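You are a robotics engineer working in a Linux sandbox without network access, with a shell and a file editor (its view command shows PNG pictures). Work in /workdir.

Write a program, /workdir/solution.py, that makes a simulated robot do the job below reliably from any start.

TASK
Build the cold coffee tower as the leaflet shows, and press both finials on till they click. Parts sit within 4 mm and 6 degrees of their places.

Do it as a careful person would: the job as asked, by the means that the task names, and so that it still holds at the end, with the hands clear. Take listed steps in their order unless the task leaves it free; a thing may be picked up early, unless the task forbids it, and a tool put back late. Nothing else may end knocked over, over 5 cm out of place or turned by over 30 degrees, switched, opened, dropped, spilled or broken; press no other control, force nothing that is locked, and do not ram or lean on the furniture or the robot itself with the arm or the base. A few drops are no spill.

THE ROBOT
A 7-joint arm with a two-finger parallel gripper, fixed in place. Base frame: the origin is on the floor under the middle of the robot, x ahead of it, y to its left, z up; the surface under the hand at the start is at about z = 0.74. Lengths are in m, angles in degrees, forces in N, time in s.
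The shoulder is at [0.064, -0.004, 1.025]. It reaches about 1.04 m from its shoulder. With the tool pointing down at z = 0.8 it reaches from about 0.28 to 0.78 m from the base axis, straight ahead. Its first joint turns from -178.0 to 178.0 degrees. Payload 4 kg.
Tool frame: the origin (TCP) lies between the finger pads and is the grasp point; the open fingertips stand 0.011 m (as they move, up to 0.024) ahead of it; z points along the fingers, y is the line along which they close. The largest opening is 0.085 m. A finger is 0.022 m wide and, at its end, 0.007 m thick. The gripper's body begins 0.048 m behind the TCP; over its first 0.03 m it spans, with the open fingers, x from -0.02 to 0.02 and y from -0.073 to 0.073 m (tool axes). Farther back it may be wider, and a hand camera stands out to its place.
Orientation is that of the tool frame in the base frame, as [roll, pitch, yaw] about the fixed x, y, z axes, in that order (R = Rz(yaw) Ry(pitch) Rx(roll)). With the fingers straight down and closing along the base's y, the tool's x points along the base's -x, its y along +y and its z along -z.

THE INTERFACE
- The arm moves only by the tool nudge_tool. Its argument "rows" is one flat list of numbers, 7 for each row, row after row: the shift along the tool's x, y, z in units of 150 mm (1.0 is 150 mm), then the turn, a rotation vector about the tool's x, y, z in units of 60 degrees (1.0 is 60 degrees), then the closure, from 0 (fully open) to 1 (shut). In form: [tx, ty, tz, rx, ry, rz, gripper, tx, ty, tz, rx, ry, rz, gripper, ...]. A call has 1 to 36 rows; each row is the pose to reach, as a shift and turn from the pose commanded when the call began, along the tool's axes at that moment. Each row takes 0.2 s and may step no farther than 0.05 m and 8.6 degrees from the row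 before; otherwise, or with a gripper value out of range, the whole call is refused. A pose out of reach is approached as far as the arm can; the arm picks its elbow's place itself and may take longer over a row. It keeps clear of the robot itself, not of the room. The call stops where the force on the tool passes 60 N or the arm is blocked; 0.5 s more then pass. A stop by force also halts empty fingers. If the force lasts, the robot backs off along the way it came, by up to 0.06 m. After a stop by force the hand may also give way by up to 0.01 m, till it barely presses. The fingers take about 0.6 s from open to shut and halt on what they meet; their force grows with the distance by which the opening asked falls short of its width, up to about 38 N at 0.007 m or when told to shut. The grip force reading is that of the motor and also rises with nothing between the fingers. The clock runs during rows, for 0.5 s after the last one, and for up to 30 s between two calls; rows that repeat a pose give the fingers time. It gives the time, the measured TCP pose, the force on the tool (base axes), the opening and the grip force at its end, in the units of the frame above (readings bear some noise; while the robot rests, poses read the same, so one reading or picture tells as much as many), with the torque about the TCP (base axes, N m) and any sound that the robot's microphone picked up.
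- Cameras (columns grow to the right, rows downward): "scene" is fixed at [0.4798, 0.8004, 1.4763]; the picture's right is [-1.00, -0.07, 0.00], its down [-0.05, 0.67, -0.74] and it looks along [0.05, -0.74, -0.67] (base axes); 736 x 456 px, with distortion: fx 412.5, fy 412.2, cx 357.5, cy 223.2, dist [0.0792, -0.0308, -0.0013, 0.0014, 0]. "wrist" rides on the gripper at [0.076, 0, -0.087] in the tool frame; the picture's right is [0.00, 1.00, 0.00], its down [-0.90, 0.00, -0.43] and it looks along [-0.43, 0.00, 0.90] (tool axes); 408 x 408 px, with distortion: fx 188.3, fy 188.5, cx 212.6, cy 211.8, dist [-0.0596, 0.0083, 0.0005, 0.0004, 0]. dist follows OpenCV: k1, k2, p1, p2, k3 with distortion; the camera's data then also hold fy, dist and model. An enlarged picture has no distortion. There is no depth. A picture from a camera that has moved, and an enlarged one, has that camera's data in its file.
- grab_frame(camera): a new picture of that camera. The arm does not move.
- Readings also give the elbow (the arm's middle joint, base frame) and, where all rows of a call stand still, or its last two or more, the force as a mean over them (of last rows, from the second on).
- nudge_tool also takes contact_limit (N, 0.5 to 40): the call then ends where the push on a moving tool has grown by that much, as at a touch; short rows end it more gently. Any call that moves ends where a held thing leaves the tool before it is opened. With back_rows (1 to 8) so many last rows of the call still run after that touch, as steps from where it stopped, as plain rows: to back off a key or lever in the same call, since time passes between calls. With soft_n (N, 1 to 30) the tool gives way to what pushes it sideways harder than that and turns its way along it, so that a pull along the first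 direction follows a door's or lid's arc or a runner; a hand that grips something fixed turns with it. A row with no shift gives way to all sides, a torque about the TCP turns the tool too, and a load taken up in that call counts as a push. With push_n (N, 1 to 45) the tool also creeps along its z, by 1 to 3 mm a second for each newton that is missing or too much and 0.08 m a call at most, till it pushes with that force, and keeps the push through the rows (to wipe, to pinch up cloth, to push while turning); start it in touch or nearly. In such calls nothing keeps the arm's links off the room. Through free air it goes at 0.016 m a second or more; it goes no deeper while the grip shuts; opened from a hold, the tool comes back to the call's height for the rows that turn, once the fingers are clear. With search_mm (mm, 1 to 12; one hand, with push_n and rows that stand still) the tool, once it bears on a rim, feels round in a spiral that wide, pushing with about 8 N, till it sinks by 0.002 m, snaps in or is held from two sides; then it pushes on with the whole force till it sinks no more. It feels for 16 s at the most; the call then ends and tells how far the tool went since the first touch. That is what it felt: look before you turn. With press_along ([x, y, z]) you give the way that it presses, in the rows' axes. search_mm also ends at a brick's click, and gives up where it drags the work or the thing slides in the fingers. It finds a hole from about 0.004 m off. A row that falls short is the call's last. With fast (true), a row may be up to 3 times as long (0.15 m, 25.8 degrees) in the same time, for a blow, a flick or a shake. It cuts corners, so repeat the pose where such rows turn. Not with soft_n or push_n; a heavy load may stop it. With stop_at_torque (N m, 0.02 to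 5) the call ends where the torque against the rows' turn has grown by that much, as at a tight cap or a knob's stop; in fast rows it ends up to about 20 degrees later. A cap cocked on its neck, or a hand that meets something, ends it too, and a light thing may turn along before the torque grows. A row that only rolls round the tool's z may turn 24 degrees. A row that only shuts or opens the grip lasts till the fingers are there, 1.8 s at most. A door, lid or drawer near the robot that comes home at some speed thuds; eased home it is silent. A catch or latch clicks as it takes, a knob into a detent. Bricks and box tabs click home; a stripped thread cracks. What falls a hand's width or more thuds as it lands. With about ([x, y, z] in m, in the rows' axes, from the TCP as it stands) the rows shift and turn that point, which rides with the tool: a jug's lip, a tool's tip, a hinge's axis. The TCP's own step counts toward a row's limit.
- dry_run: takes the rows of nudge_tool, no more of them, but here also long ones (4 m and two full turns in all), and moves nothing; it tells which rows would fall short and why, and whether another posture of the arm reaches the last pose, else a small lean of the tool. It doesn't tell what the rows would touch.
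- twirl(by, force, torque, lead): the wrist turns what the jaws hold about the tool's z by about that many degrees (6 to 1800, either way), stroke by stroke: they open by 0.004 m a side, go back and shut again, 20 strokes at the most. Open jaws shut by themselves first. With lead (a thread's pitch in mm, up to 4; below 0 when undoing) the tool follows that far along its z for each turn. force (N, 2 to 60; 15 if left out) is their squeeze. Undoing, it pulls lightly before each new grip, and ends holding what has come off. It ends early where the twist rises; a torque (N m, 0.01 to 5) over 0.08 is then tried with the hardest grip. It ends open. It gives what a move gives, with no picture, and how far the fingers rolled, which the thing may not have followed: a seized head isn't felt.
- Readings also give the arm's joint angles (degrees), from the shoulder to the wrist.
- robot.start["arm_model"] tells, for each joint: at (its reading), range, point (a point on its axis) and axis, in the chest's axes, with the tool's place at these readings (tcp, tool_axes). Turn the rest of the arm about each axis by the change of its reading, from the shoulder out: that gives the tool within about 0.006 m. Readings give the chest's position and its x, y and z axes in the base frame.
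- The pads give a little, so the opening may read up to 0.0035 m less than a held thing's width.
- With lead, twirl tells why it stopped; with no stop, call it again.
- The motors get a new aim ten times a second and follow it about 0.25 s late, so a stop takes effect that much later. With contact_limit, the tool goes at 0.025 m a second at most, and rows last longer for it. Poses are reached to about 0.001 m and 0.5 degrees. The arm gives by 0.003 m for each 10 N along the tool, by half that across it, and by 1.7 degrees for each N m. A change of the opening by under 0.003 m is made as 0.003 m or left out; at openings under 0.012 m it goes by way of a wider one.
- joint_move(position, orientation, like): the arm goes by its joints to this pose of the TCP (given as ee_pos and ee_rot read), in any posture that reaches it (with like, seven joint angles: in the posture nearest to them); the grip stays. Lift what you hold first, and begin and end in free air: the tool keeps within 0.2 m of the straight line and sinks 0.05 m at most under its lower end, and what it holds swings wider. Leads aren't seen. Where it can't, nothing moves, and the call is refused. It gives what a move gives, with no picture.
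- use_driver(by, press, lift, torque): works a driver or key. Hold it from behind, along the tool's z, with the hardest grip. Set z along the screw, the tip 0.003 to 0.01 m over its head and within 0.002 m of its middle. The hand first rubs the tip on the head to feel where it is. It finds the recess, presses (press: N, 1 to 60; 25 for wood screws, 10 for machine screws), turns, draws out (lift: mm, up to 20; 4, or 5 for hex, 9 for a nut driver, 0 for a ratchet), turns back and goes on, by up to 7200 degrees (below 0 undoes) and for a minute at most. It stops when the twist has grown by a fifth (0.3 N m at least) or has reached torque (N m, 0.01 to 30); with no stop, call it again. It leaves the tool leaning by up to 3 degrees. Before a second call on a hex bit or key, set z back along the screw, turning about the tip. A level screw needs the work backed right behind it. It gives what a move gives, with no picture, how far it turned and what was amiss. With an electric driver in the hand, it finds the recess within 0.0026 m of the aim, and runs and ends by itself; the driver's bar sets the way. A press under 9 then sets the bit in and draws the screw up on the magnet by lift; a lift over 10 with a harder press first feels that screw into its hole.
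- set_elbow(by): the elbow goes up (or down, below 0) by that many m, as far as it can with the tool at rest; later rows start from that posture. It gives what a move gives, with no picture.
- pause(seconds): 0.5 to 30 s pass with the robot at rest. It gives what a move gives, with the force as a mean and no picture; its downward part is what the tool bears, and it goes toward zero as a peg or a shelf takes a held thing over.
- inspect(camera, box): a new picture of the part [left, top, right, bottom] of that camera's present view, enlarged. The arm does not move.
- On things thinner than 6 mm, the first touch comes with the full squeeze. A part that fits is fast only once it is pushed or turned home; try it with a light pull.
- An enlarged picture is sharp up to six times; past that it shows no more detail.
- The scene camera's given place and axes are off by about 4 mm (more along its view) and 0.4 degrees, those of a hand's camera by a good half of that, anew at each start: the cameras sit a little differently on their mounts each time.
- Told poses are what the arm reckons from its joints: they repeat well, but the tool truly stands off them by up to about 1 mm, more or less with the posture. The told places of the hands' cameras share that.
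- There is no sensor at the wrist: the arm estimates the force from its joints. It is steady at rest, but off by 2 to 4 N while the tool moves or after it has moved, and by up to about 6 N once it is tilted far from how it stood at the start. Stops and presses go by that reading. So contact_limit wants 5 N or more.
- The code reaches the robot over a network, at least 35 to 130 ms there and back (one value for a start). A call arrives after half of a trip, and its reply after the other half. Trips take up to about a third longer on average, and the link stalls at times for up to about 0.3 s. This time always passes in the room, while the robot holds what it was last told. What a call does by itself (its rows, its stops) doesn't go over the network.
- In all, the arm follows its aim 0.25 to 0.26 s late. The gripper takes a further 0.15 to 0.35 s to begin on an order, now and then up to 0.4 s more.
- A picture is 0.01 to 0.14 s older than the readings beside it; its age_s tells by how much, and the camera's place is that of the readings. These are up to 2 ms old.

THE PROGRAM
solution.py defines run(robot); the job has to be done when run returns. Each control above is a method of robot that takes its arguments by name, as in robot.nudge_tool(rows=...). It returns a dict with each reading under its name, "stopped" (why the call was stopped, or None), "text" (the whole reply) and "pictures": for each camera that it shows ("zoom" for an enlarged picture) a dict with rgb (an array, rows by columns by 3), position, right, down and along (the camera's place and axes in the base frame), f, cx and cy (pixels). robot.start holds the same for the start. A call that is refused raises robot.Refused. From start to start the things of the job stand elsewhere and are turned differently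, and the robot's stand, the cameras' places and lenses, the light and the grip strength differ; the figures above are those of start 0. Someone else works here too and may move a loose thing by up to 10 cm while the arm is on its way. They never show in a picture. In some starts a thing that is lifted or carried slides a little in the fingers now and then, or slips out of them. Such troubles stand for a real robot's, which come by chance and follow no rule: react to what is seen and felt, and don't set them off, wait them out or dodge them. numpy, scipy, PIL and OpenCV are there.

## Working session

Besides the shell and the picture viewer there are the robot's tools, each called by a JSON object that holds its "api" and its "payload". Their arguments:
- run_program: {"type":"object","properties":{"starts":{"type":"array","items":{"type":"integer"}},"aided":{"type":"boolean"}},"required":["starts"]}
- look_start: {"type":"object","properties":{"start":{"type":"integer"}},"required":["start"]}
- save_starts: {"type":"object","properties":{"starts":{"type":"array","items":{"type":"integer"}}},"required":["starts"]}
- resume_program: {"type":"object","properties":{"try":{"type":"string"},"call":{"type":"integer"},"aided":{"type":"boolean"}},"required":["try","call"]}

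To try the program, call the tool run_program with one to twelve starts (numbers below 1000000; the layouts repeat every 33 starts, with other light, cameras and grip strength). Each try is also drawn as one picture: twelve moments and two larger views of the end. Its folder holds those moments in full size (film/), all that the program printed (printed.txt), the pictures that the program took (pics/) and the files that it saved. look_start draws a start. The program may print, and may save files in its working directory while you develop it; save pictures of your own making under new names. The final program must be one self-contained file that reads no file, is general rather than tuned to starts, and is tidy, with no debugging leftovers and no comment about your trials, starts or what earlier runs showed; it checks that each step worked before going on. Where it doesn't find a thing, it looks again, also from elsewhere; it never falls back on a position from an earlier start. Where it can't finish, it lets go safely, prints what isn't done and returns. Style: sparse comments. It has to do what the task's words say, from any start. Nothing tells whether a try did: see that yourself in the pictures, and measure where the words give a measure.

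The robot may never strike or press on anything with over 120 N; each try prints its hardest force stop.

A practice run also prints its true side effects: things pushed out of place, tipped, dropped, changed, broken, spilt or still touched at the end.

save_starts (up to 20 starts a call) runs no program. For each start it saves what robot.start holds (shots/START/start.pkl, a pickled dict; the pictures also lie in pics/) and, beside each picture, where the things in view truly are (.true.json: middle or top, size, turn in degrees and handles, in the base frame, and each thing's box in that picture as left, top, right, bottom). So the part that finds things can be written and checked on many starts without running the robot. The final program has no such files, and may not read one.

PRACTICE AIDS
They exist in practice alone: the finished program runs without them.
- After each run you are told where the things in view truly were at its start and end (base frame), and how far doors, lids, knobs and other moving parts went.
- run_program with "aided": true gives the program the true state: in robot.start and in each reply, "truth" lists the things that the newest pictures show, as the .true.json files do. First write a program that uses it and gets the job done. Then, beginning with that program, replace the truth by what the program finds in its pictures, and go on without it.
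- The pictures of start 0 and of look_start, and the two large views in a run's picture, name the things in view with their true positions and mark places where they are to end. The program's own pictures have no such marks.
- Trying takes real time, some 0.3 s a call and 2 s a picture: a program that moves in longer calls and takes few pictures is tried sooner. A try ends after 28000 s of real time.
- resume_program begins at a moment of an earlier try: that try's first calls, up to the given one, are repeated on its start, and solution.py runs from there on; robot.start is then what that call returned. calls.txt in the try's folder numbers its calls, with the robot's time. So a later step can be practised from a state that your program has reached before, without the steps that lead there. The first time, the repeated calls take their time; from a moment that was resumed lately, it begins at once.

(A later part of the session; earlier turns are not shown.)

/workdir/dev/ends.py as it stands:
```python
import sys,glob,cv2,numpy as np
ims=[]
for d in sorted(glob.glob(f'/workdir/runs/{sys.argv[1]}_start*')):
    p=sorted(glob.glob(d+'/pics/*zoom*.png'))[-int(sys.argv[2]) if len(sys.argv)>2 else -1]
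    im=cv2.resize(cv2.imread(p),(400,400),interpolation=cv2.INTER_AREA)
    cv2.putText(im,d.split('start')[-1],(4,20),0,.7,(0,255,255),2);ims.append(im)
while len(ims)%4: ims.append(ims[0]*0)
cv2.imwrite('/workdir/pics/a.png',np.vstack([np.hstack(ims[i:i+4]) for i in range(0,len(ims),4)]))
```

{"api": "run_program", "payload": {"starts": [212,213,214,215,216,217,218,219,220,221,222,223], "aided": false}}

```text
start 212: the program ran to its end; ended at 730 s after 392 calls; force stops 0; side effects: none; picture: runs/035_start212/film.png
truly, at the start (base frame, m): tower base middle [0.387, -0.07, 0.76], turned 166.0 degrees; medium post middle [0.609, 0.263, 0.812], turned -96.0 degrees; medium post middle [0.604, 0.214, 0.812], turned -96.0 degrees; tower shelf middle [0.395, 0.097, 0.746], turned 12.0 degrees; short post middle [0.266, 0.104, 0.78], turned -25.0 degrees; short post middle [0.419, 0.353, 0.792], turned 136.0 degrees; tower shelf middle [0.338, 0.203, 0.746], turned 6.0 degrees; long post middle [0.619, 0.363, 0.824], turned -96.0 degrees; long post middle [0.614, 0.313, 0.824], turned -96.0 degrees; tower shelf middle [0.445, 0.328, 0.746], turned -23.0 degrees; small carafe middle [0.592, -0.013, 0.776], turned 165.0 degrees; china funnel middle [0.462, -0.24, 0.766], turned -75.0 degrees; amber beaker middle [0.466, -0.465, 0.778], turned -85.0 degrees; grounds basket middle [0.346, -0.234, 0.768], turned -93.0 degrees; spreader disc middle [0.654, -0.323, 0.748], turned -69.0 degrees; drip valve middle [0.659, -0.208, 0.764], turned 166.0 degrees
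truly, at the end (base frame, m): tower base middle [0.387, -0.07, 0.76], turned 166.0 degrees; medium post middle [0.319, -0.053, 0.822], turned -90.0 degrees; medium post middle [0.455, -0.086, 0.822], turned -97.0 degrees; tower shelf middle [0.387, -0.069, 0.858], turned -14.0 degrees; short post middle [0.319, -0.053, 0.904], turned -25.0 degrees; short post middle [0.455, -0.086, 0.904], turned 30.0 degrees; tower shelf middle [0.387, -0.069, 1.047], turned -14.0 degrees; long post middle [0.319, -0.053, 0.998], turned -70.0 degrees; long post middle [0.455, -0.086, 0.998], turned -167.0 degrees; tower shelf middle [0.387, -0.069, 0.92], turned -14.0 degrees; small carafe middle [0.387, -0.07, 0.798], turned -130.0 degrees; china funnel middle [0.386, -0.07, 0.864], turned -37.0 degrees; amber beaker middle [0.388, -0.069, 0.949], turned -8.0 degrees; grounds basket middle [0.387, -0.069, 0.971], turned -32.0 degrees; spreader disc middle [0.388, -0.068, 1.001], turned 9.0 degrees; drip valve middle [0.387, -0.069, 1.05], turned -142.0 degrees
carafe: something has been moved
The tower is built and both finials have clicked.

start 213: the program ran to its end; ended at 766 s after 400 calls; force stops 0; side effects: none; picture: runs/035_start213/film.png
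truly, at the start (base frame, m): tower base middle [0.458, -0.065, 0.76], turned 0.0 degrees; medium post middle [0.559, 0.327, 0.812], turned -82.0 degrees; medium post middle [0.566, 0.278, 0.812], turned -82.0 degrees; tower shelf middle [0.55, 0.085, 0.746], turned 174.0 degrees; short post middle [0.318, 0.196, 0.78], turned 158.0 degrees; short post middle [0.504, 0.013, 0.763], turned 169.0 degrees; tower shelf middle [0.348, 0.154, 0.746], turned -1.0 degrees; long post middle [0.544, 0.426, 0.824], turned -82.0 degrees; long post middle [0.552, 0.377, 0.824], turned -82.0 degrees; tower shelf middle [0.402, 0.262, 0.746], turned -6.0 degrees; small carafe middle [0.408, -0.211, 0.776], turned -20.0 degrees; china funnel middle [0.351, 0.064, 0.766], turned -178.0 degrees; amber beaker middle [0.47, -0.41, 0.778], turned 55.0 degrees; grounds basket middle [0.294, -0.056, 0.768], turned 97.0 degrees; spreader disc middle [0.363, -0.402, 0.748], turned -87.0 degrees; drip valve middle [0.352, -0.489, 0.764], turned 70.0 degrees
truly, at the end (base frame, m): tower base middle [0.458, -0.065, 0.76], turned 0.0 degrees; medium post middle [0.528, -0.065, 0.822], turned -159.0 degrees; medium post middle [0.388, -0.066, 0.822], turned -76.0 degrees; tower shelf middle [0.458, -0.065, 0.858], turned -180.0 degrees; short post middle [0.388, -0.065, 0.904], turned 133.0 degrees; short post middle [0.529, -0.065, 0.904], turned 154.0 degrees; tower shelf middle [0.459, -0.065, 1.047], turned 0.0 degrees; long post middle [0.529, -0.065, 0.998], turned -86.0 degrees; long post middle [0.388, -0.065, 0.998], turned -105.0 degrees; tower shelf middle [0.458, -0.065, 0.92], turned 0.0 degrees; small carafe middle [0.459, -0.064, 0.798], turned 10.0 degrees; china funnel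 middle [0.459, -0.065, 0.864], turned 157.0 degrees; amber beaker middle [0.458, -0.065, 0.949], turned 64.0 degrees; grounds basket middle [0.459, -0.065, 0.971], turned 34.0 degrees; spreader disc middle [0.46, -0.066, 1.001], turned -27.0 degrees; drip valve middle [0.458, -0.065, 1.05], turned 79.0 degrees
The tower is built and both finials have clicked.

start 214: the program ran to its end; ended at 721 s after 394 calls; force stops 0; side effects: none; picture: runs/035_start214/film.png
truly, at the start (base frame, m): tower base middle [0.51, -0.02, 0.76], turned -173.0 degrees; medium post middle [0.555, 0.305, 0.812], turned -90.0 degrees; medium post middle [0.555, 0.255, 0.812], turned -90.0 degrees; tower shelf middle [0.39, 0.128, 0.746], turned 9.0 degrees; short post middle [0.597, 0.26, 0.78], turned -109.0 degrees; short post middle [0.614, 0.138, 0.78], turned -122.0 degrees; tower shelf middle [0.383, 0.273, 0.746], turned 30.0 degrees; long post middle [0.555, 0.405, 0.824], turned -90.0 degrees; long post middle [0.555, 0.355, 0.824], turned -90.0 degrees; tower shelf middle [0.565, 0.518, 0.746], turned -164.0 degrees; small carafe middle [0.327, -0.094, 0.776], turned -168.0 degrees; china funnel middle [0.28, 0.026, 0.766], turned 8.0 degrees; amber beaker middle [0.314, -0.336, 0.778], turned -76.0 degrees; grounds basket middle [0.438, -0.147, 0.768], turned 3.0 degrees; spreader disc middle [0.67, -0.335, 0.748], turned 113.0 degrees; drip valve middle [0.425, -0.395, 0.764], turned 2.0 degrees
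truly, at the end (base frame, m): tower base middle [0.51, -0.02, 0.76], turned -173.0 degrees; medium post middle [0.58, -0.011, 0.822], turned -136.0 degrees; medium post middle [0.441, -0.028, 0.822], turned -136.0 degrees; tower shelf middle [0.51, -0.02, 0.92], turned 7.0 degrees; short post middle [0.58, -0.012, 0.904], turned -116.0 degrees; short post middle [0.441, -0.028, 0.904], turned -109.0 degrees; tower shelf middle [0.51, -0.02, 0.858], turned 7.0 degrees; long post middle [0.58, -0.011, 0.998], turned -158.0 degrees; long post middle [0.442, -0.028, 0.998], turned -104.0 degrees; tower shelf middle [0.511, -0.02, 1.047], turned -173.0 degrees; small carafe middle [0.51, -0.02, 0.798], turned -131.0 degrees; china funnel middle [0.509, -0.02, 0.864], turned 11.0 degrees; amber beaker middle [0.511, -0.02, 0.949], turned -66.0 degrees; grounds basket middle [0.51, -0.02, 0.971], turned 56.0 degrees; spreader disc middle [0.51, -0.02, 1.001], turned 61.0 degrees; drip valve middle [0.51, -0.02, 1.05], turned 5.0 degrees
The tower is built and both finials have clicked.

start 215: the program ran to its end; ended at 747 s after 389 calls; force stops 0; side effects: none; picture: runs/035_start215/film.png
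truly, at the start (base frame, m): tower base middle [0.44, 0.029, 0.76], turned -161.0 degrees; medium post middle [0.533, 0.383, 0.812], turned -92.0 degrees; medium post middle [0.531, 0.333, 0.812], turned -92.0 degrees; tower shelf middle [0.287, 0.2, 0.746], turned -3.0 degrees; short post middle [0.202, 0.309, 0.78], turned -32.0 degrees; short post middle [0.37, 0.455, 0.78], turned 175.0 degrees; tower shelf middle [0.31, 0.289, 0.746], turned 4.0 degrees; long post middle [0.536, 0.483, 0.824], turned -92.0 degrees; long post middle [0.534, 0.433, 0.824], turned -92.0 degrees; tower shelf middle [0.365, 0.549, 0.746], turned 167.0 degrees; small carafe middle [0.253, -0.063, 0.776], turned 80.0 degrees; china funnel middle [0.575, -0.134, 0.766], turned 166.0 degrees; amber beaker middle [0.584, -0.373, 0.778], turned -100.0 degrees; grounds basket middle [0.302, -0.416, 0.768], turned 46.0 degrees; spreader disc middle [0.31, -0.165, 0.748], turned 131.0 degrees; drip valve middle [0.561, -0.278, 0.756], turned 16.0 degrees
truly, at the end (base frame, m): tower base middle [0.44, 0.029, 0.76], turned -161.0 degrees; medium post middle [0.507, 0.052, 0.822], turned -115.0 degrees; medium post middle [0.374, 0.007, 0.822], turned -73.0 degrees; tower shelf middle [0.441, 0.03, 1.047], turned 19.0 degrees; short post middle [0.507, 0.052, 0.904], turned -26.0 degrees; short post middle [0.374, 0.007, 0.904], turned 75.0 degrees; tower shelf middle [0.44, 0.03, 0.92], turned 19.0 degrees; long post middle [0.507, 0.053, 0.998], turned -100.0 degrees; long post middle [0.375, 0.007, 0.998], turned -142.0 degrees; tower shelf middle [0.44, 0.03, 0.858], turned 19.0 degrees; small carafe middle [0.441, 0.031, 0.798], turned 83.0 degrees; china funnel middle [0.44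, 0.029, 0.864], turned -149.0 degrees; amber beaker middle [0.44, 0.03, 0.949], turned -18.0 degrees; grounds basket middle [0.44, 0.03, 0.971], turned 160.0 degrees; spreader disc middle [0.44, 0.03, 1.001], turned -165.0 degrees; drip valve middle [0.441, 0.031, 1.05], turned 61.0 degrees
The tower is built and both finials have clicked.

start 216: the program ran to its end; ended at 865 s after 465 calls; force stops 0; side effects: none; picture: runs/035_start216/film.png
truly, at the start (base frame, m): tower base middle [0.577, -0.074, 0.76], turned 27.0 degrees; medium post middle [0.667, 0.223, 0.812], turned -76.0 degrees; medium post middle [0.679, 0.175, 0.812], turned -76.0 degrees; tower shelf middle [0.485, 0.09, 0.746], turned 0.0 degrees; short post middle [0.518, 0.185, 0.792], turned -151.0 degrees; short post middle [0.459, 0.078, 0.792], turned -164.0 degrees; tower shelf middle [0.473, 0.191, 0.746], turned -1.0 degrees; long post middle [0.642, 0.32, 0.824], turned -76.0 degrees; long post middle [0.655, 0.272, 0.824], turned -76.0 degrees; tower shelf middle [0.448, 0.469, 0.746], turned 93.0 degrees; small carafe middle [0.394, -0.049, 0.776], turned -123.0 degrees; china funnel middle [0.574, -0.484, 0.758], turned -100.0 degrees; amber beaker middle [0.441, -0.422, 0.778], turned -140.0 degrees; grounds basket middle [0.542, -0.319, 0.768], turned 94.0 degrees; spreader disc middle [0.43, -0.271, 0.748], turned -175.0 degrees; drip valve middle [0.506, -0.536, 0.764], turned -26.0 degrees
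truly, at the end (base frame, m): tower base middle [0.577, -0.074, 0.76], turned 27.0 degrees; medium post middle [0.639, -0.043, 0.822], turned -94.0 degrees; medium post middle [0.514, -0.106, 0.822], turned -59.0 degrees; tower shelf middle [0.577, -0.074, 0.92], turned 27.0 degrees; short post middle [0.514, -0.106, 0.904], turned -152.0 degrees; short post middle [0.639, -0.043, 0.904], turned 153.0 degrees; tower shelf middle [0.577, -0.074, 1.047], turned 27.0 degrees; long post middle [0.639, -0.043, 0.998], turned -89.0 degrees; long post middle [0.514, -0.106, 0.998], turned -88.0 degrees; tower shelf middle [0.576, -0.074, 0.858], turned 27.0 degrees; small carafe middle [0.576, -0.073, 0.798], turned -142.0 degrees; china funnel middle [0.576, -0.073, 0.864], turned -86.0 degrees; amber beaker middle [0.576, -0.073, 0.949], turned -131.0 degrees; grounds basket middle [0.577, -0.074, 0.971], turned 145.0 degrees; spreader disc middle [0.577, -0.073, 1.001], turned -173.0 degrees; drip valve middle [0.576, -0.073, 1.05], turned 20.0 degrees
shelf: stopped in row 6: the held thing left the tool; the commanded pose is now the measured one
valve: the valve is not where it was
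valve: stopped in row 6: the held thing left the tool; the commanded pose is now the measured one
The tower is built and both finials have clicked.

start 217: the program ran to its end; ended at 769 s after 426 calls; force stops 0; side effects: none; picture: runs/035_start217/film.png
truly, at the start (base frame, m): tower base middle [0.567, -0.068, 0.76], turned 5.0 degrees; medium post middle [0.592, 0.199, 0.812], turned -92.0 degrees; medium post middle [0.59, 0.149, 0.812], turned -92.0 degrees; tower shelf middle [0.426, 0.093, 0.746], turned 1.0 degrees; short post middle [0.565, 0.4, 0.78], turned 127.0 degrees; short post middle [0.335, 0.275, 0.78], turned -68.0 degrees; tower shelf middle [0.409, 0.182, 0.746], turned 3.0 degrees; long post middle [0.594, 0.299, 0.824], turned -92.0 degrees; long post middle [0.593, 0.249, 0.824], turned -92.0 degrees; tower shelf middle [0.39, 0.376, 0.746], turned -176.0 degrees; small carafe middle [0.319, -0.308, 0.776], turned -16.0 degrees; china funnel middle [0.394, -0.041, 0.766], turned 65.0 degrees; amber beaker middle [0.353, -0.365, 0.767], turned -158.0 degrees; grounds basket middle [0.51, -0.33, 0.768], turned 14.0 degrees; spreader disc middle [0.392, -0.462, 0.748], turned -179.0 degrees; drip valve middle [0.69, -0.3, 0.764], turned 23.0 degrees
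truly, at the end (base frame, m): tower base middle [0.567, -0.068, 0.76], turned 5.0 degrees; medium post middle [0.637, -0.062, 0.822], turned -133.0 degrees; medium post middle [0.498, -0.074, 0.822], turned -105.0 degrees; tower shelf middle [0.568, -0.068, 1.047], turned 5.0 degrees; short post middle [0.498, -0.074, 0.904], turned 108.0 degrees; short post middle [0.637, -0.062, 0.904], turned -127.0 degrees; tower shelf middle [0.567, -0.067, 0.92], turned 5.0 degrees; long post middle [0.637, -0.062, 0.998], turned -95.0 degrees; long post middle [0.498, -0.074, 0.998], turned -100.0 degrees; tower shelf middle [0.567, -0.068, 0.858], turned -175.0 degrees; small carafe middle [0.567, -0.067, 0.798], turned 22.0 degrees; china funnel middle [0.568, -0.068, 0.864], turned 43.0 degrees; amber beaker middle [0.567, -0.068, 0.949], turned 129.0 degrees; grounds basket middle [0.568, -0.068, 0.971], turned 68.0 degrees; spreader disc middle [0.568, -0.069, 1.001], turned -175.0 degrees; drip valve middle [0.569, -0.068, 1.05], turned 75.0 degrees
flask: stopped in row 5: the held thing left the tool; the commanded pose is now the measured one
The tower is built and both finials have clicked.

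start 218: the program ran to its end; ended at 779 s after 402 calls; force stops 0; side effects: none; picture: runs/035_start218/film.png
truly, at the start (base frame, m): tower base middle [0.458, 0.083, 0.76], turned -92.0 degrees; medium post middle [0.592, 0.412, 0.812], turned -91.0 degrees; medium post middle [0.591, 0.362, 0.812], turned -91.0 degrees; tower shelf middle [0.435, 0.261, 0.746], turned 179.0 degrees; short post middle [0.295, 0.233, 0.78], turned -68.0 degrees; short post middle [0.551, 0.493, 0.78], turned 108.0 degrees; tower shelf middle [0.415, 0.336, 0.746], turned -1.0 degrees; long post middle [0.594, 0.512, 0.824], turned -91.0 degrees; long post middle [0.593, 0.462, 0.824], turned -91.0 degrees; tower shelf middle [0.388, 0.468, 0.746], turned 143.0 degrees; small carafe middle [0.303, 0.095, 0.776], turned 146.0 degrees; china funnel middle [0.622, -0.091, 0.766], turned -118.0 degrees; amber beaker middle [0.468, -0.321, 0.778], turned 16.0 degrees; grounds basket middle [0.706, -0.275, 0.768], turned -8.0 degrees; spreader disc middle [0.404, -0.153, 0.748], turned 10.0 degrees; drip valve middle [0.753, -0.176, 0.764], turned 127.0 degrees
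truly, at the end (base frame, m): tower base middle [0.458, 0.083, 0.76], turned -92.0 degrees; medium post middle [0.46, 0.154, 0.822], turned -76.0 degrees; medium post middle [0.455, 0.014, 0.822], turned -70.0 degrees; tower shelf middle [0.458, 0.084, 0.92], turned 88.0 degrees; short post middle [0.456, 0.014, 0.904], turned -77.0 degrees; short post middle [0.46, 0.154, 0.904], turned 62.0 degrees; tower shelf middle [0.458, 0.083, 1.047], turned -91.0 degrees; long post middle [0.46, 0.154, 0.998], turned -79.0 degrees; long post middle [0.456, 0.014, 0.998], turned -101.0 degrees; tower shelf middle [0.458, 0.083, 0.858], turned 88.0 degrees; small carafe middle [0.456, 0.083, 0.798], turned 131.0 degrees; china funnel middle [0.457, 0.082, 0.864], turned -73.0 degrees; amber beaker middle [0.458, 0.083, 0.949], turned 25.0 degrees; grounds basket middle [0.457, 0.082, 0.971], turned 46.0 degrees; spreader disc middle [0.457, 0.082, 1.001], turned 39.0 degrees; drip valve middle [0.458, 0.083, 1.05], turned 118.0 degrees
shelf: the shelf is not where it was
The tower is built and both finials have clicked.

start 219: the program ran to its end; ended at 736 s after 403 calls; force stops 0; side effects: none; picture: runs/035_start219/film.png
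truly, at the start (base frame, m): tower base middle [0.517, 0.059, 0.76], turned 155.0 degrees; medium post middle [0.537, 0.362, 0.812], turned -90.0 degrees; medium post middle [0.537, 0.312, 0.812], turned -90.0 degrees; tower shelf middle [0.307, 0.086, 0.746], turned -92.0 degrees; short post middle [0.378, 0.246, 0.78], turned 156.0 degrees; short post middle [0.423, 0.52, 0.78], turned 101.0 degrees; tower shelf middle [0.39, 0.295, 0.746], turned 0.0 degrees; long post middle [0.537, 0.462, 0.824], turned -90.0 degrees; long post middle [0.537, 0.412, 0.824], turned -90.0 degrees; tower shelf middle [0.362, 0.395, 0.746], turned -7.0 degrees; small carafe middle [0.241, -0.103, 0.776], turned 47.0 degrees; china funnel middle [0.659, -0.244, 0.766], turned -170.0 degrees; amber beaker middle [0.445, -0.34, 0.778], turned 17.0 degrees; grounds basket middle [0.34, -0.057, 0.768], turned 138.0 degrees; spreader disc middle [0.319, -0.307, 0.748], turned -171.0 degrees; drip valve middle [0.45, -0.094, 0.764], turned -176.0 degrees
truly, at the end (base frame, m): tower base middle [0.517, 0.059, 0.76], turned 155.0 degrees; medium post middle [0.454, 0.089, 0.822], turned -96.0 degrees; medium post middle [0.581, 0.03, 0.822], turned -144.0 degrees; tower shelf middle [0.517, 0.06, 1.047], turned -25.0 degrees; short post middle [0.454, 0.089, 0.904], turned 126.0 degrees; short post middle [0.581, 0.03, 0.904], turned 75.0 degrees; tower shelf middle [0.518, 0.059, 0.92], turned -25.0 degrees; long post middle [0.454, 0.089, 0.998], turned -81.0 degrees; long post middle [0.581, 0.03, 0.998], turned -96.0 degrees; tower shelf middle [0.518, 0.059, 0.858], turned -25.0 degrees; small carafe middle [0.518, 0.058, 0.798], turned 111.0 degrees; china funnel middle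 [0.518, 0.058, 0.864], turned -128.0 degrees; amber beaker middle [0.517, 0.059, 0.949], turned 104.0 degrees; grounds basket middle [0.518, 0.058, 0.971], turned -125.0 degrees; spreader disc middle [0.517, 0.059, 1.001], turned -136.0 degrees; drip valve middle [0.517, 0.06, 1.05], turned 165.0 degrees
shelf: the shelf is not where it was
The tower is built and both finials have clicked.

start 220: the program ran to its end; ended at 892 s after 459 calls; force stops 0; side effects: none; picture: runs/035_start220/film.png
truly, at the start (base frame, m): tower base middle [0.567, -0.106, 0.76], turned 5.0 degrees; medium post middle [0.591, 0.173, 0.812], turned -89.0 degrees; medium post middle [0.591, 0.123, 0.812], turned -89.0 degrees; tower shelf middle [0.38, 0.045, 0.746], turned 117.0 degrees; short post middle [0.595, 0.527, 0.78], turned 122.0 degrees; short post middle [0.634, 0.202, 0.78], turned -17.0 degrees; tower shelf middle [0.401, 0.28, 0.746], turned 19.0 degrees; long post middle [0.59, 0.273, 0.824], turned -89.0 degrees; long post middle [0.59, 0.223, 0.824], turned -89.0 degrees; tower shelf middle [0.501, 0.483, 0.746], turned -147.0 degrees; small carafe middle [0.356, -0.231, 0.776], turned 89.0 degrees; china funnel middle [0.781, -0.454, 0.766], turned -16.0 degrees; amber beaker middle [0.588, -0.547, 0.778], turned 111.0 degrees; grounds basket middle [0.51, -0.242, 0.768], turned -91.0 degrees; spreader disc middle [0.454, -0.343, 0.748], turned 72.0 degrees; drip valve middle [0.66, -0.356, 0.756], turned -89.0 degrees
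truly, at the end (base frame, m): tower base middle [0.567, -0.106, 0.76], turned 5.0 degrees; medium post middle [0.637, -0.1, 0.822], turned -130.0 degrees; medium post middle [0.497, -0.112, 0.822], turned -144.0 degrees; tower shelf middle [0.567, -0.105, 1.047], turned 5.0 degrees; short post middle [0.497, -0.112, 0.904], turned 43.0 degrees; short post middle [0.637, -0.1, 0.904], turned -29.0 degrees; tower shelf middle [0.567, -0.106, 0.858], turned 5.0 degrees; long post middle [0.497, -0.111, 0.998], turned -161.0 degrees; long post middle [0.637, -0.1, 0.998], turned -157.0 degrees; tower shelf middle [0.567, -0.105, 0.92], turned -175.0 degrees; small carafe middle [0.566, -0.105, 0.798], turned 93.0 degrees; china funnel middle [0.567, -0.105, 0.864], turned -46.0 degrees; amber beaker middle [0.567, -0.105, 0.949], turned 105.0 degrees; grounds basket middle [0.567, -0.105, 0.971], turned -47.0 degrees; spreader disc middle [0.568, -0.105, 1.001], turned 77.0 degrees; drip valve middle [0.567, -0.105, 1.05], turned -148.0 degrees
shelf: the held thing left the tool; the commanded pose is now the measured one
funnel: the fingers missed the funnel
shelf: stopped in row 8: the held thing left the tool; the commanded pose is now the measured one
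The tower is built and both finials have clicked.

start 221: the program ran to its end; ended at 769 s after 428 calls; force stops 0; side effects: none; picture: runs/035_start221/film.png
truly, at the start (base frame, m): tower base middle [0.587, -0.036, 0.76], turned 7.0 degrees; medium post middle [0.644, 0.265, 0.812], turned -85.0 degrees; medium post middle [0.648, 0.216, 0.812], turned -85.0 degrees; tower shelf middle [0.495, 0.087, 0.746], turned 0.0 degrees; short post middle [0.397, 0.123, 0.78], turned -8.0 degrees; short post middle [0.591, 0.43, 0.78], turned -49.0 degrees; tower shelf middle [0.488, 0.187, 0.746], turned -1.0 degrees; long post middle [0.635, 0.365, 0.824], turned -85.0 degrees; long post middle [0.639, 0.315, 0.824], turned -85.0 degrees; tower shelf middle [0.507, 0.402, 0.746], turned 80.0 degrees; small carafe middle [0.399, 0.007, 0.776], turned 104.0 degrees; china funnel middle [0.741, -0.276, 0.766], turned -83.0 degrees; amber beaker middle [0.393, -0.386, 0.778], turned -40.0 degrees; grounds basket middle [0.389, -0.132, 0.768], turned 33.0 degrees; spreader disc middle [0.492, -0.5, 0.748], turned -88.0 degrees; drip valve middle [0.821, -0.231, 0.764], turned 170.0 degrees
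truly, at the end (base frame, m): tower base middle [0.587, -0.036, 0.76], turned 7.0 degrees; medium post middle [0.656, -0.027, 0.822], turned -86.0 degrees; medium post middle [0.517, -0.045, 0.822], turned -83.0 degrees; tower shelf middle [0.587, -0.035, 0.858], turned 7.0 degrees; short post middle [0.517, -0.045, 0.904], turned -10.0 degrees; short post middle [0.656, -0.027, 0.904], turned -115.0 degrees; tower shelf middle [0.587, -0.036, 0.92], turned 7.0 degrees; long post middle [0.656, -0.027, 0.998], turned -145.0 degrees; long post middle [0.518, -0.045, 0.998], turned -94.0 degrees; tower shelf middle [0.587, -0.036, 1.047], turned 7.0 degrees; small carafe middle [0.586, -0.034, 0.798], turned 84.0 degrees; china funnel middle [0.586, -0.035, 0.864], turned -98.0 degrees; amber beaker middle [0.587, -0.035, 0.949], turned 21.0 degrees; grounds basket middle [0.586, -0.036, 0.971], turned 79.0 degrees; spreader disc middle [0.587, -0.036, 1.001], turned -51.0 degrees; drip valve middle [0.586, -0.036, 1.05], turned -145.0 degrees
short post: stopped in row 5: the held thing left the tool; the commanded pose is now the measured one
finial: stopped in row 6: the held thing left the tool; the commanded pose is now the measured one
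The tower is built and both finials have clicked.

start 222: the program ran to its end; ended at 961 s after 499 calls; force stops 0; side effects: none; picture: runs/035_start222/film.png
truly, at the start (base frame, m): tower base middle [0.423, 0.029, 0.76], turned -179.0 degrees; medium post middle [0.544, 0.333, 0.812], turned -91.0 degrees; medium post middle [0.542, 0.283, 0.812], turned -91.0 degrees; tower shelf middle [0.354, 0.166, 0.746], turned -176.0 degrees; short post middle [0.27, 0.304, 0.78], turned 117.0 degrees; short post middle [0.643, 0.142, 0.78], turned 140.0 degrees; tower shelf middle [0.397, 0.252, 0.746], turned -5.0 degrees; long post middle [0.546, 0.433, 0.824], turned -91.0 degrees; long post middle [0.545, 0.383, 0.824], turned -91.0 degrees; tower shelf middle [0.398, 0.348, 0.746], turned 1.0 degrees; small carafe middle [0.245, 0.041, 0.776], turned -69.0 degrees; china funnel middle [0.429, -0.163, 0.766], turned 83.0 degrees; amber beaker middle [0.58, -0.497, 0.778], turned -45.0 degrees; grounds basket middle [0.345, -0.357, 0.768], turned 2.0 degrees; spreader disc middle [0.323, -0.152, 0.748], turned 132.0 degrees; drip valve middle [0.327, -0.283, 0.764], turned 0.0 degrees
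truly, at the end (base frame, m): tower base middle [0.423, 0.029, 0.76], turned -179.0 degrees; medium post middle [0.493, 0.031, 0.822], turned -101.0 degrees; medium post middle [0.353, 0.028, 0.822], turned -166.0 degrees; tower shelf middle [0.423, 0.03, 1.047], turned -179.0 degrees; short post middle [0.493, 0.031, 0.904], turned 101.0 degrees; short post middle [0.353, 0.028, 0.904], turned 118.0 degrees; tower shelf middle [0.423, 0.03, 0.92], turned 2.0 degrees; long post middle [0.492, 0.031, 0.998], turned -122.0 degrees; long post middle [0.353, 0.028, 0.998], turned -165.0 degrees; tower shelf middle [0.423, 0.03, 0.858], turned 1.0 degrees; small carafe middle [0.422, 0.03, 0.798], turned -74.0 degrees; china funnel middle [0.423, 0.03, 0.864], turned 100.0 degrees; amber beaker middle [0.423, 0.031, 0.949], turned 95.0 degrees; grounds basket middle [0.422, 0.032, 0.971], turned -175.0 degrees; spreader disc middle [0.423, 0.031, 1.001], turned 138.0 degrees; drip valve middle [0.423, 0.03, 1.05], turned 11.0 degrees
beaker: stopped in row 6: the held thing left the tool; the commanded pose is now the measured one
beaker: the tower is not as it was
basket: the held thing left the tool; the commanded pose is now the measured one
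lid: the held thing left the tool; the commanded pose is now the measured one
The tower is built and both finials have clicked.

start 223: the program ran to its end; ended at 752 s after 420 calls; force stops 0; side effects: none; picture: runs/035_start223/film.png
truly, at the start (base frame, m): tower base middle [0.51, 0.101, 0.76], turned -94.0 degrees; medium post middle [0.638, 0.434, 0.812], turned -83.0 degrees; medium post middle [0.644, 0.385, 0.812], turned -83.0 degrees; tower shelf middle [0.355, 0.005, 0.746], turned 109.0 degrees; short post middle [0.355, 0.134, 0.78], turned -79.0 degrees; short post middle [0.524, 0.506, 0.78], turned 179.0 degrees; tower shelf middle [0.477, 0.265, 0.746], turned 1.0 degrees; long post middle [0.625, 0.533, 0.824], turned -83.0 degrees; long post middle [0.632, 0.484, 0.824], turned -83.0 degrees; tower shelf middle [0.464, 0.446, 0.746], turned 93.0 degrees; small carafe middle [0.392, -0.318, 0.776], turned 3.0 degrees; china funnel middle [0.636, -0.008, 0.766], turned 151.0 degrees; amber beaker middle [0.645, 0.104, 0.778], turned 108.0 degrees; grounds basket middle [0.754, -0.237, 0.768], turned -57.0 degrees; spreader disc middle [0.49, -0.083, 0.748], turned 146.0 degrees; drip valve middle [0.6, -0.41, 0.764], turned 5.0 degrees
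truly, at the end (base frame, m): tower base middle [0.51, 0.101, 0.76], turned -94.0 degrees; medium post middle [0.514, 0.171, 0.822], turned -53.0 degrees; medium post middle [0.505, 0.031, 0.822], turned -66.0 degrees; tower shelf middle [0.509, 0.101, 1.047], turned 86.0 degrees; short post middle [0.515, 0.171, 0.904], turned -72.0 degrees; short post middle [0.505, 0.031, 0.904], turned 180.0 degrees; tower shelf middle [0.51, 0.101, 0.92], turned -93.0 degrees; long post middle [0.514, 0.171, 0.998], turned -126.0 degrees; long post middle [0.505, 0.03, 0.998], turned -85.0 degrees; tower shelf middle [0.509, 0.1, 0.858], turned 86.0 degrees; small carafe middle [0.509, 0.101, 0.798], turned 20.0 degrees; china funnel middle [0.51, 0.101, 0.864], turned -171.0 degrees; amber beaker middle [0.51, 0.101, 0.949], turned 126.0 degrees; grounds basket middle [0.51, 0.101, 0.971], turned -80.0 degrees; spreader disc middle [0.51, 0.101, 1.001], turned 128.0 degrees; drip valve middle [0.509, 0.101, 1.05], turned 56.0 degrees
carafe: something has been moved
long post: the held thing left the tool; the commanded pose is now the measured one
The tower is built and both finials have clicked.
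```

```bash
cd /workdir; python3 dev/ends.py 035; python3 -c "
import cv2
im=cv2.imread('pics/a.png');cv2.imwrite('pics/a.png',cv2.resize(im,None,fx=.75,fy=.75,interpolation=cv2.INTER_AREA))"; grep -cE "slipped out|left the tool" runs/03[45]_start*/printed.txt | awk -F: '{s+=$2; n+=($2>0)} END{print s, n}'
```

```text
20 10
```

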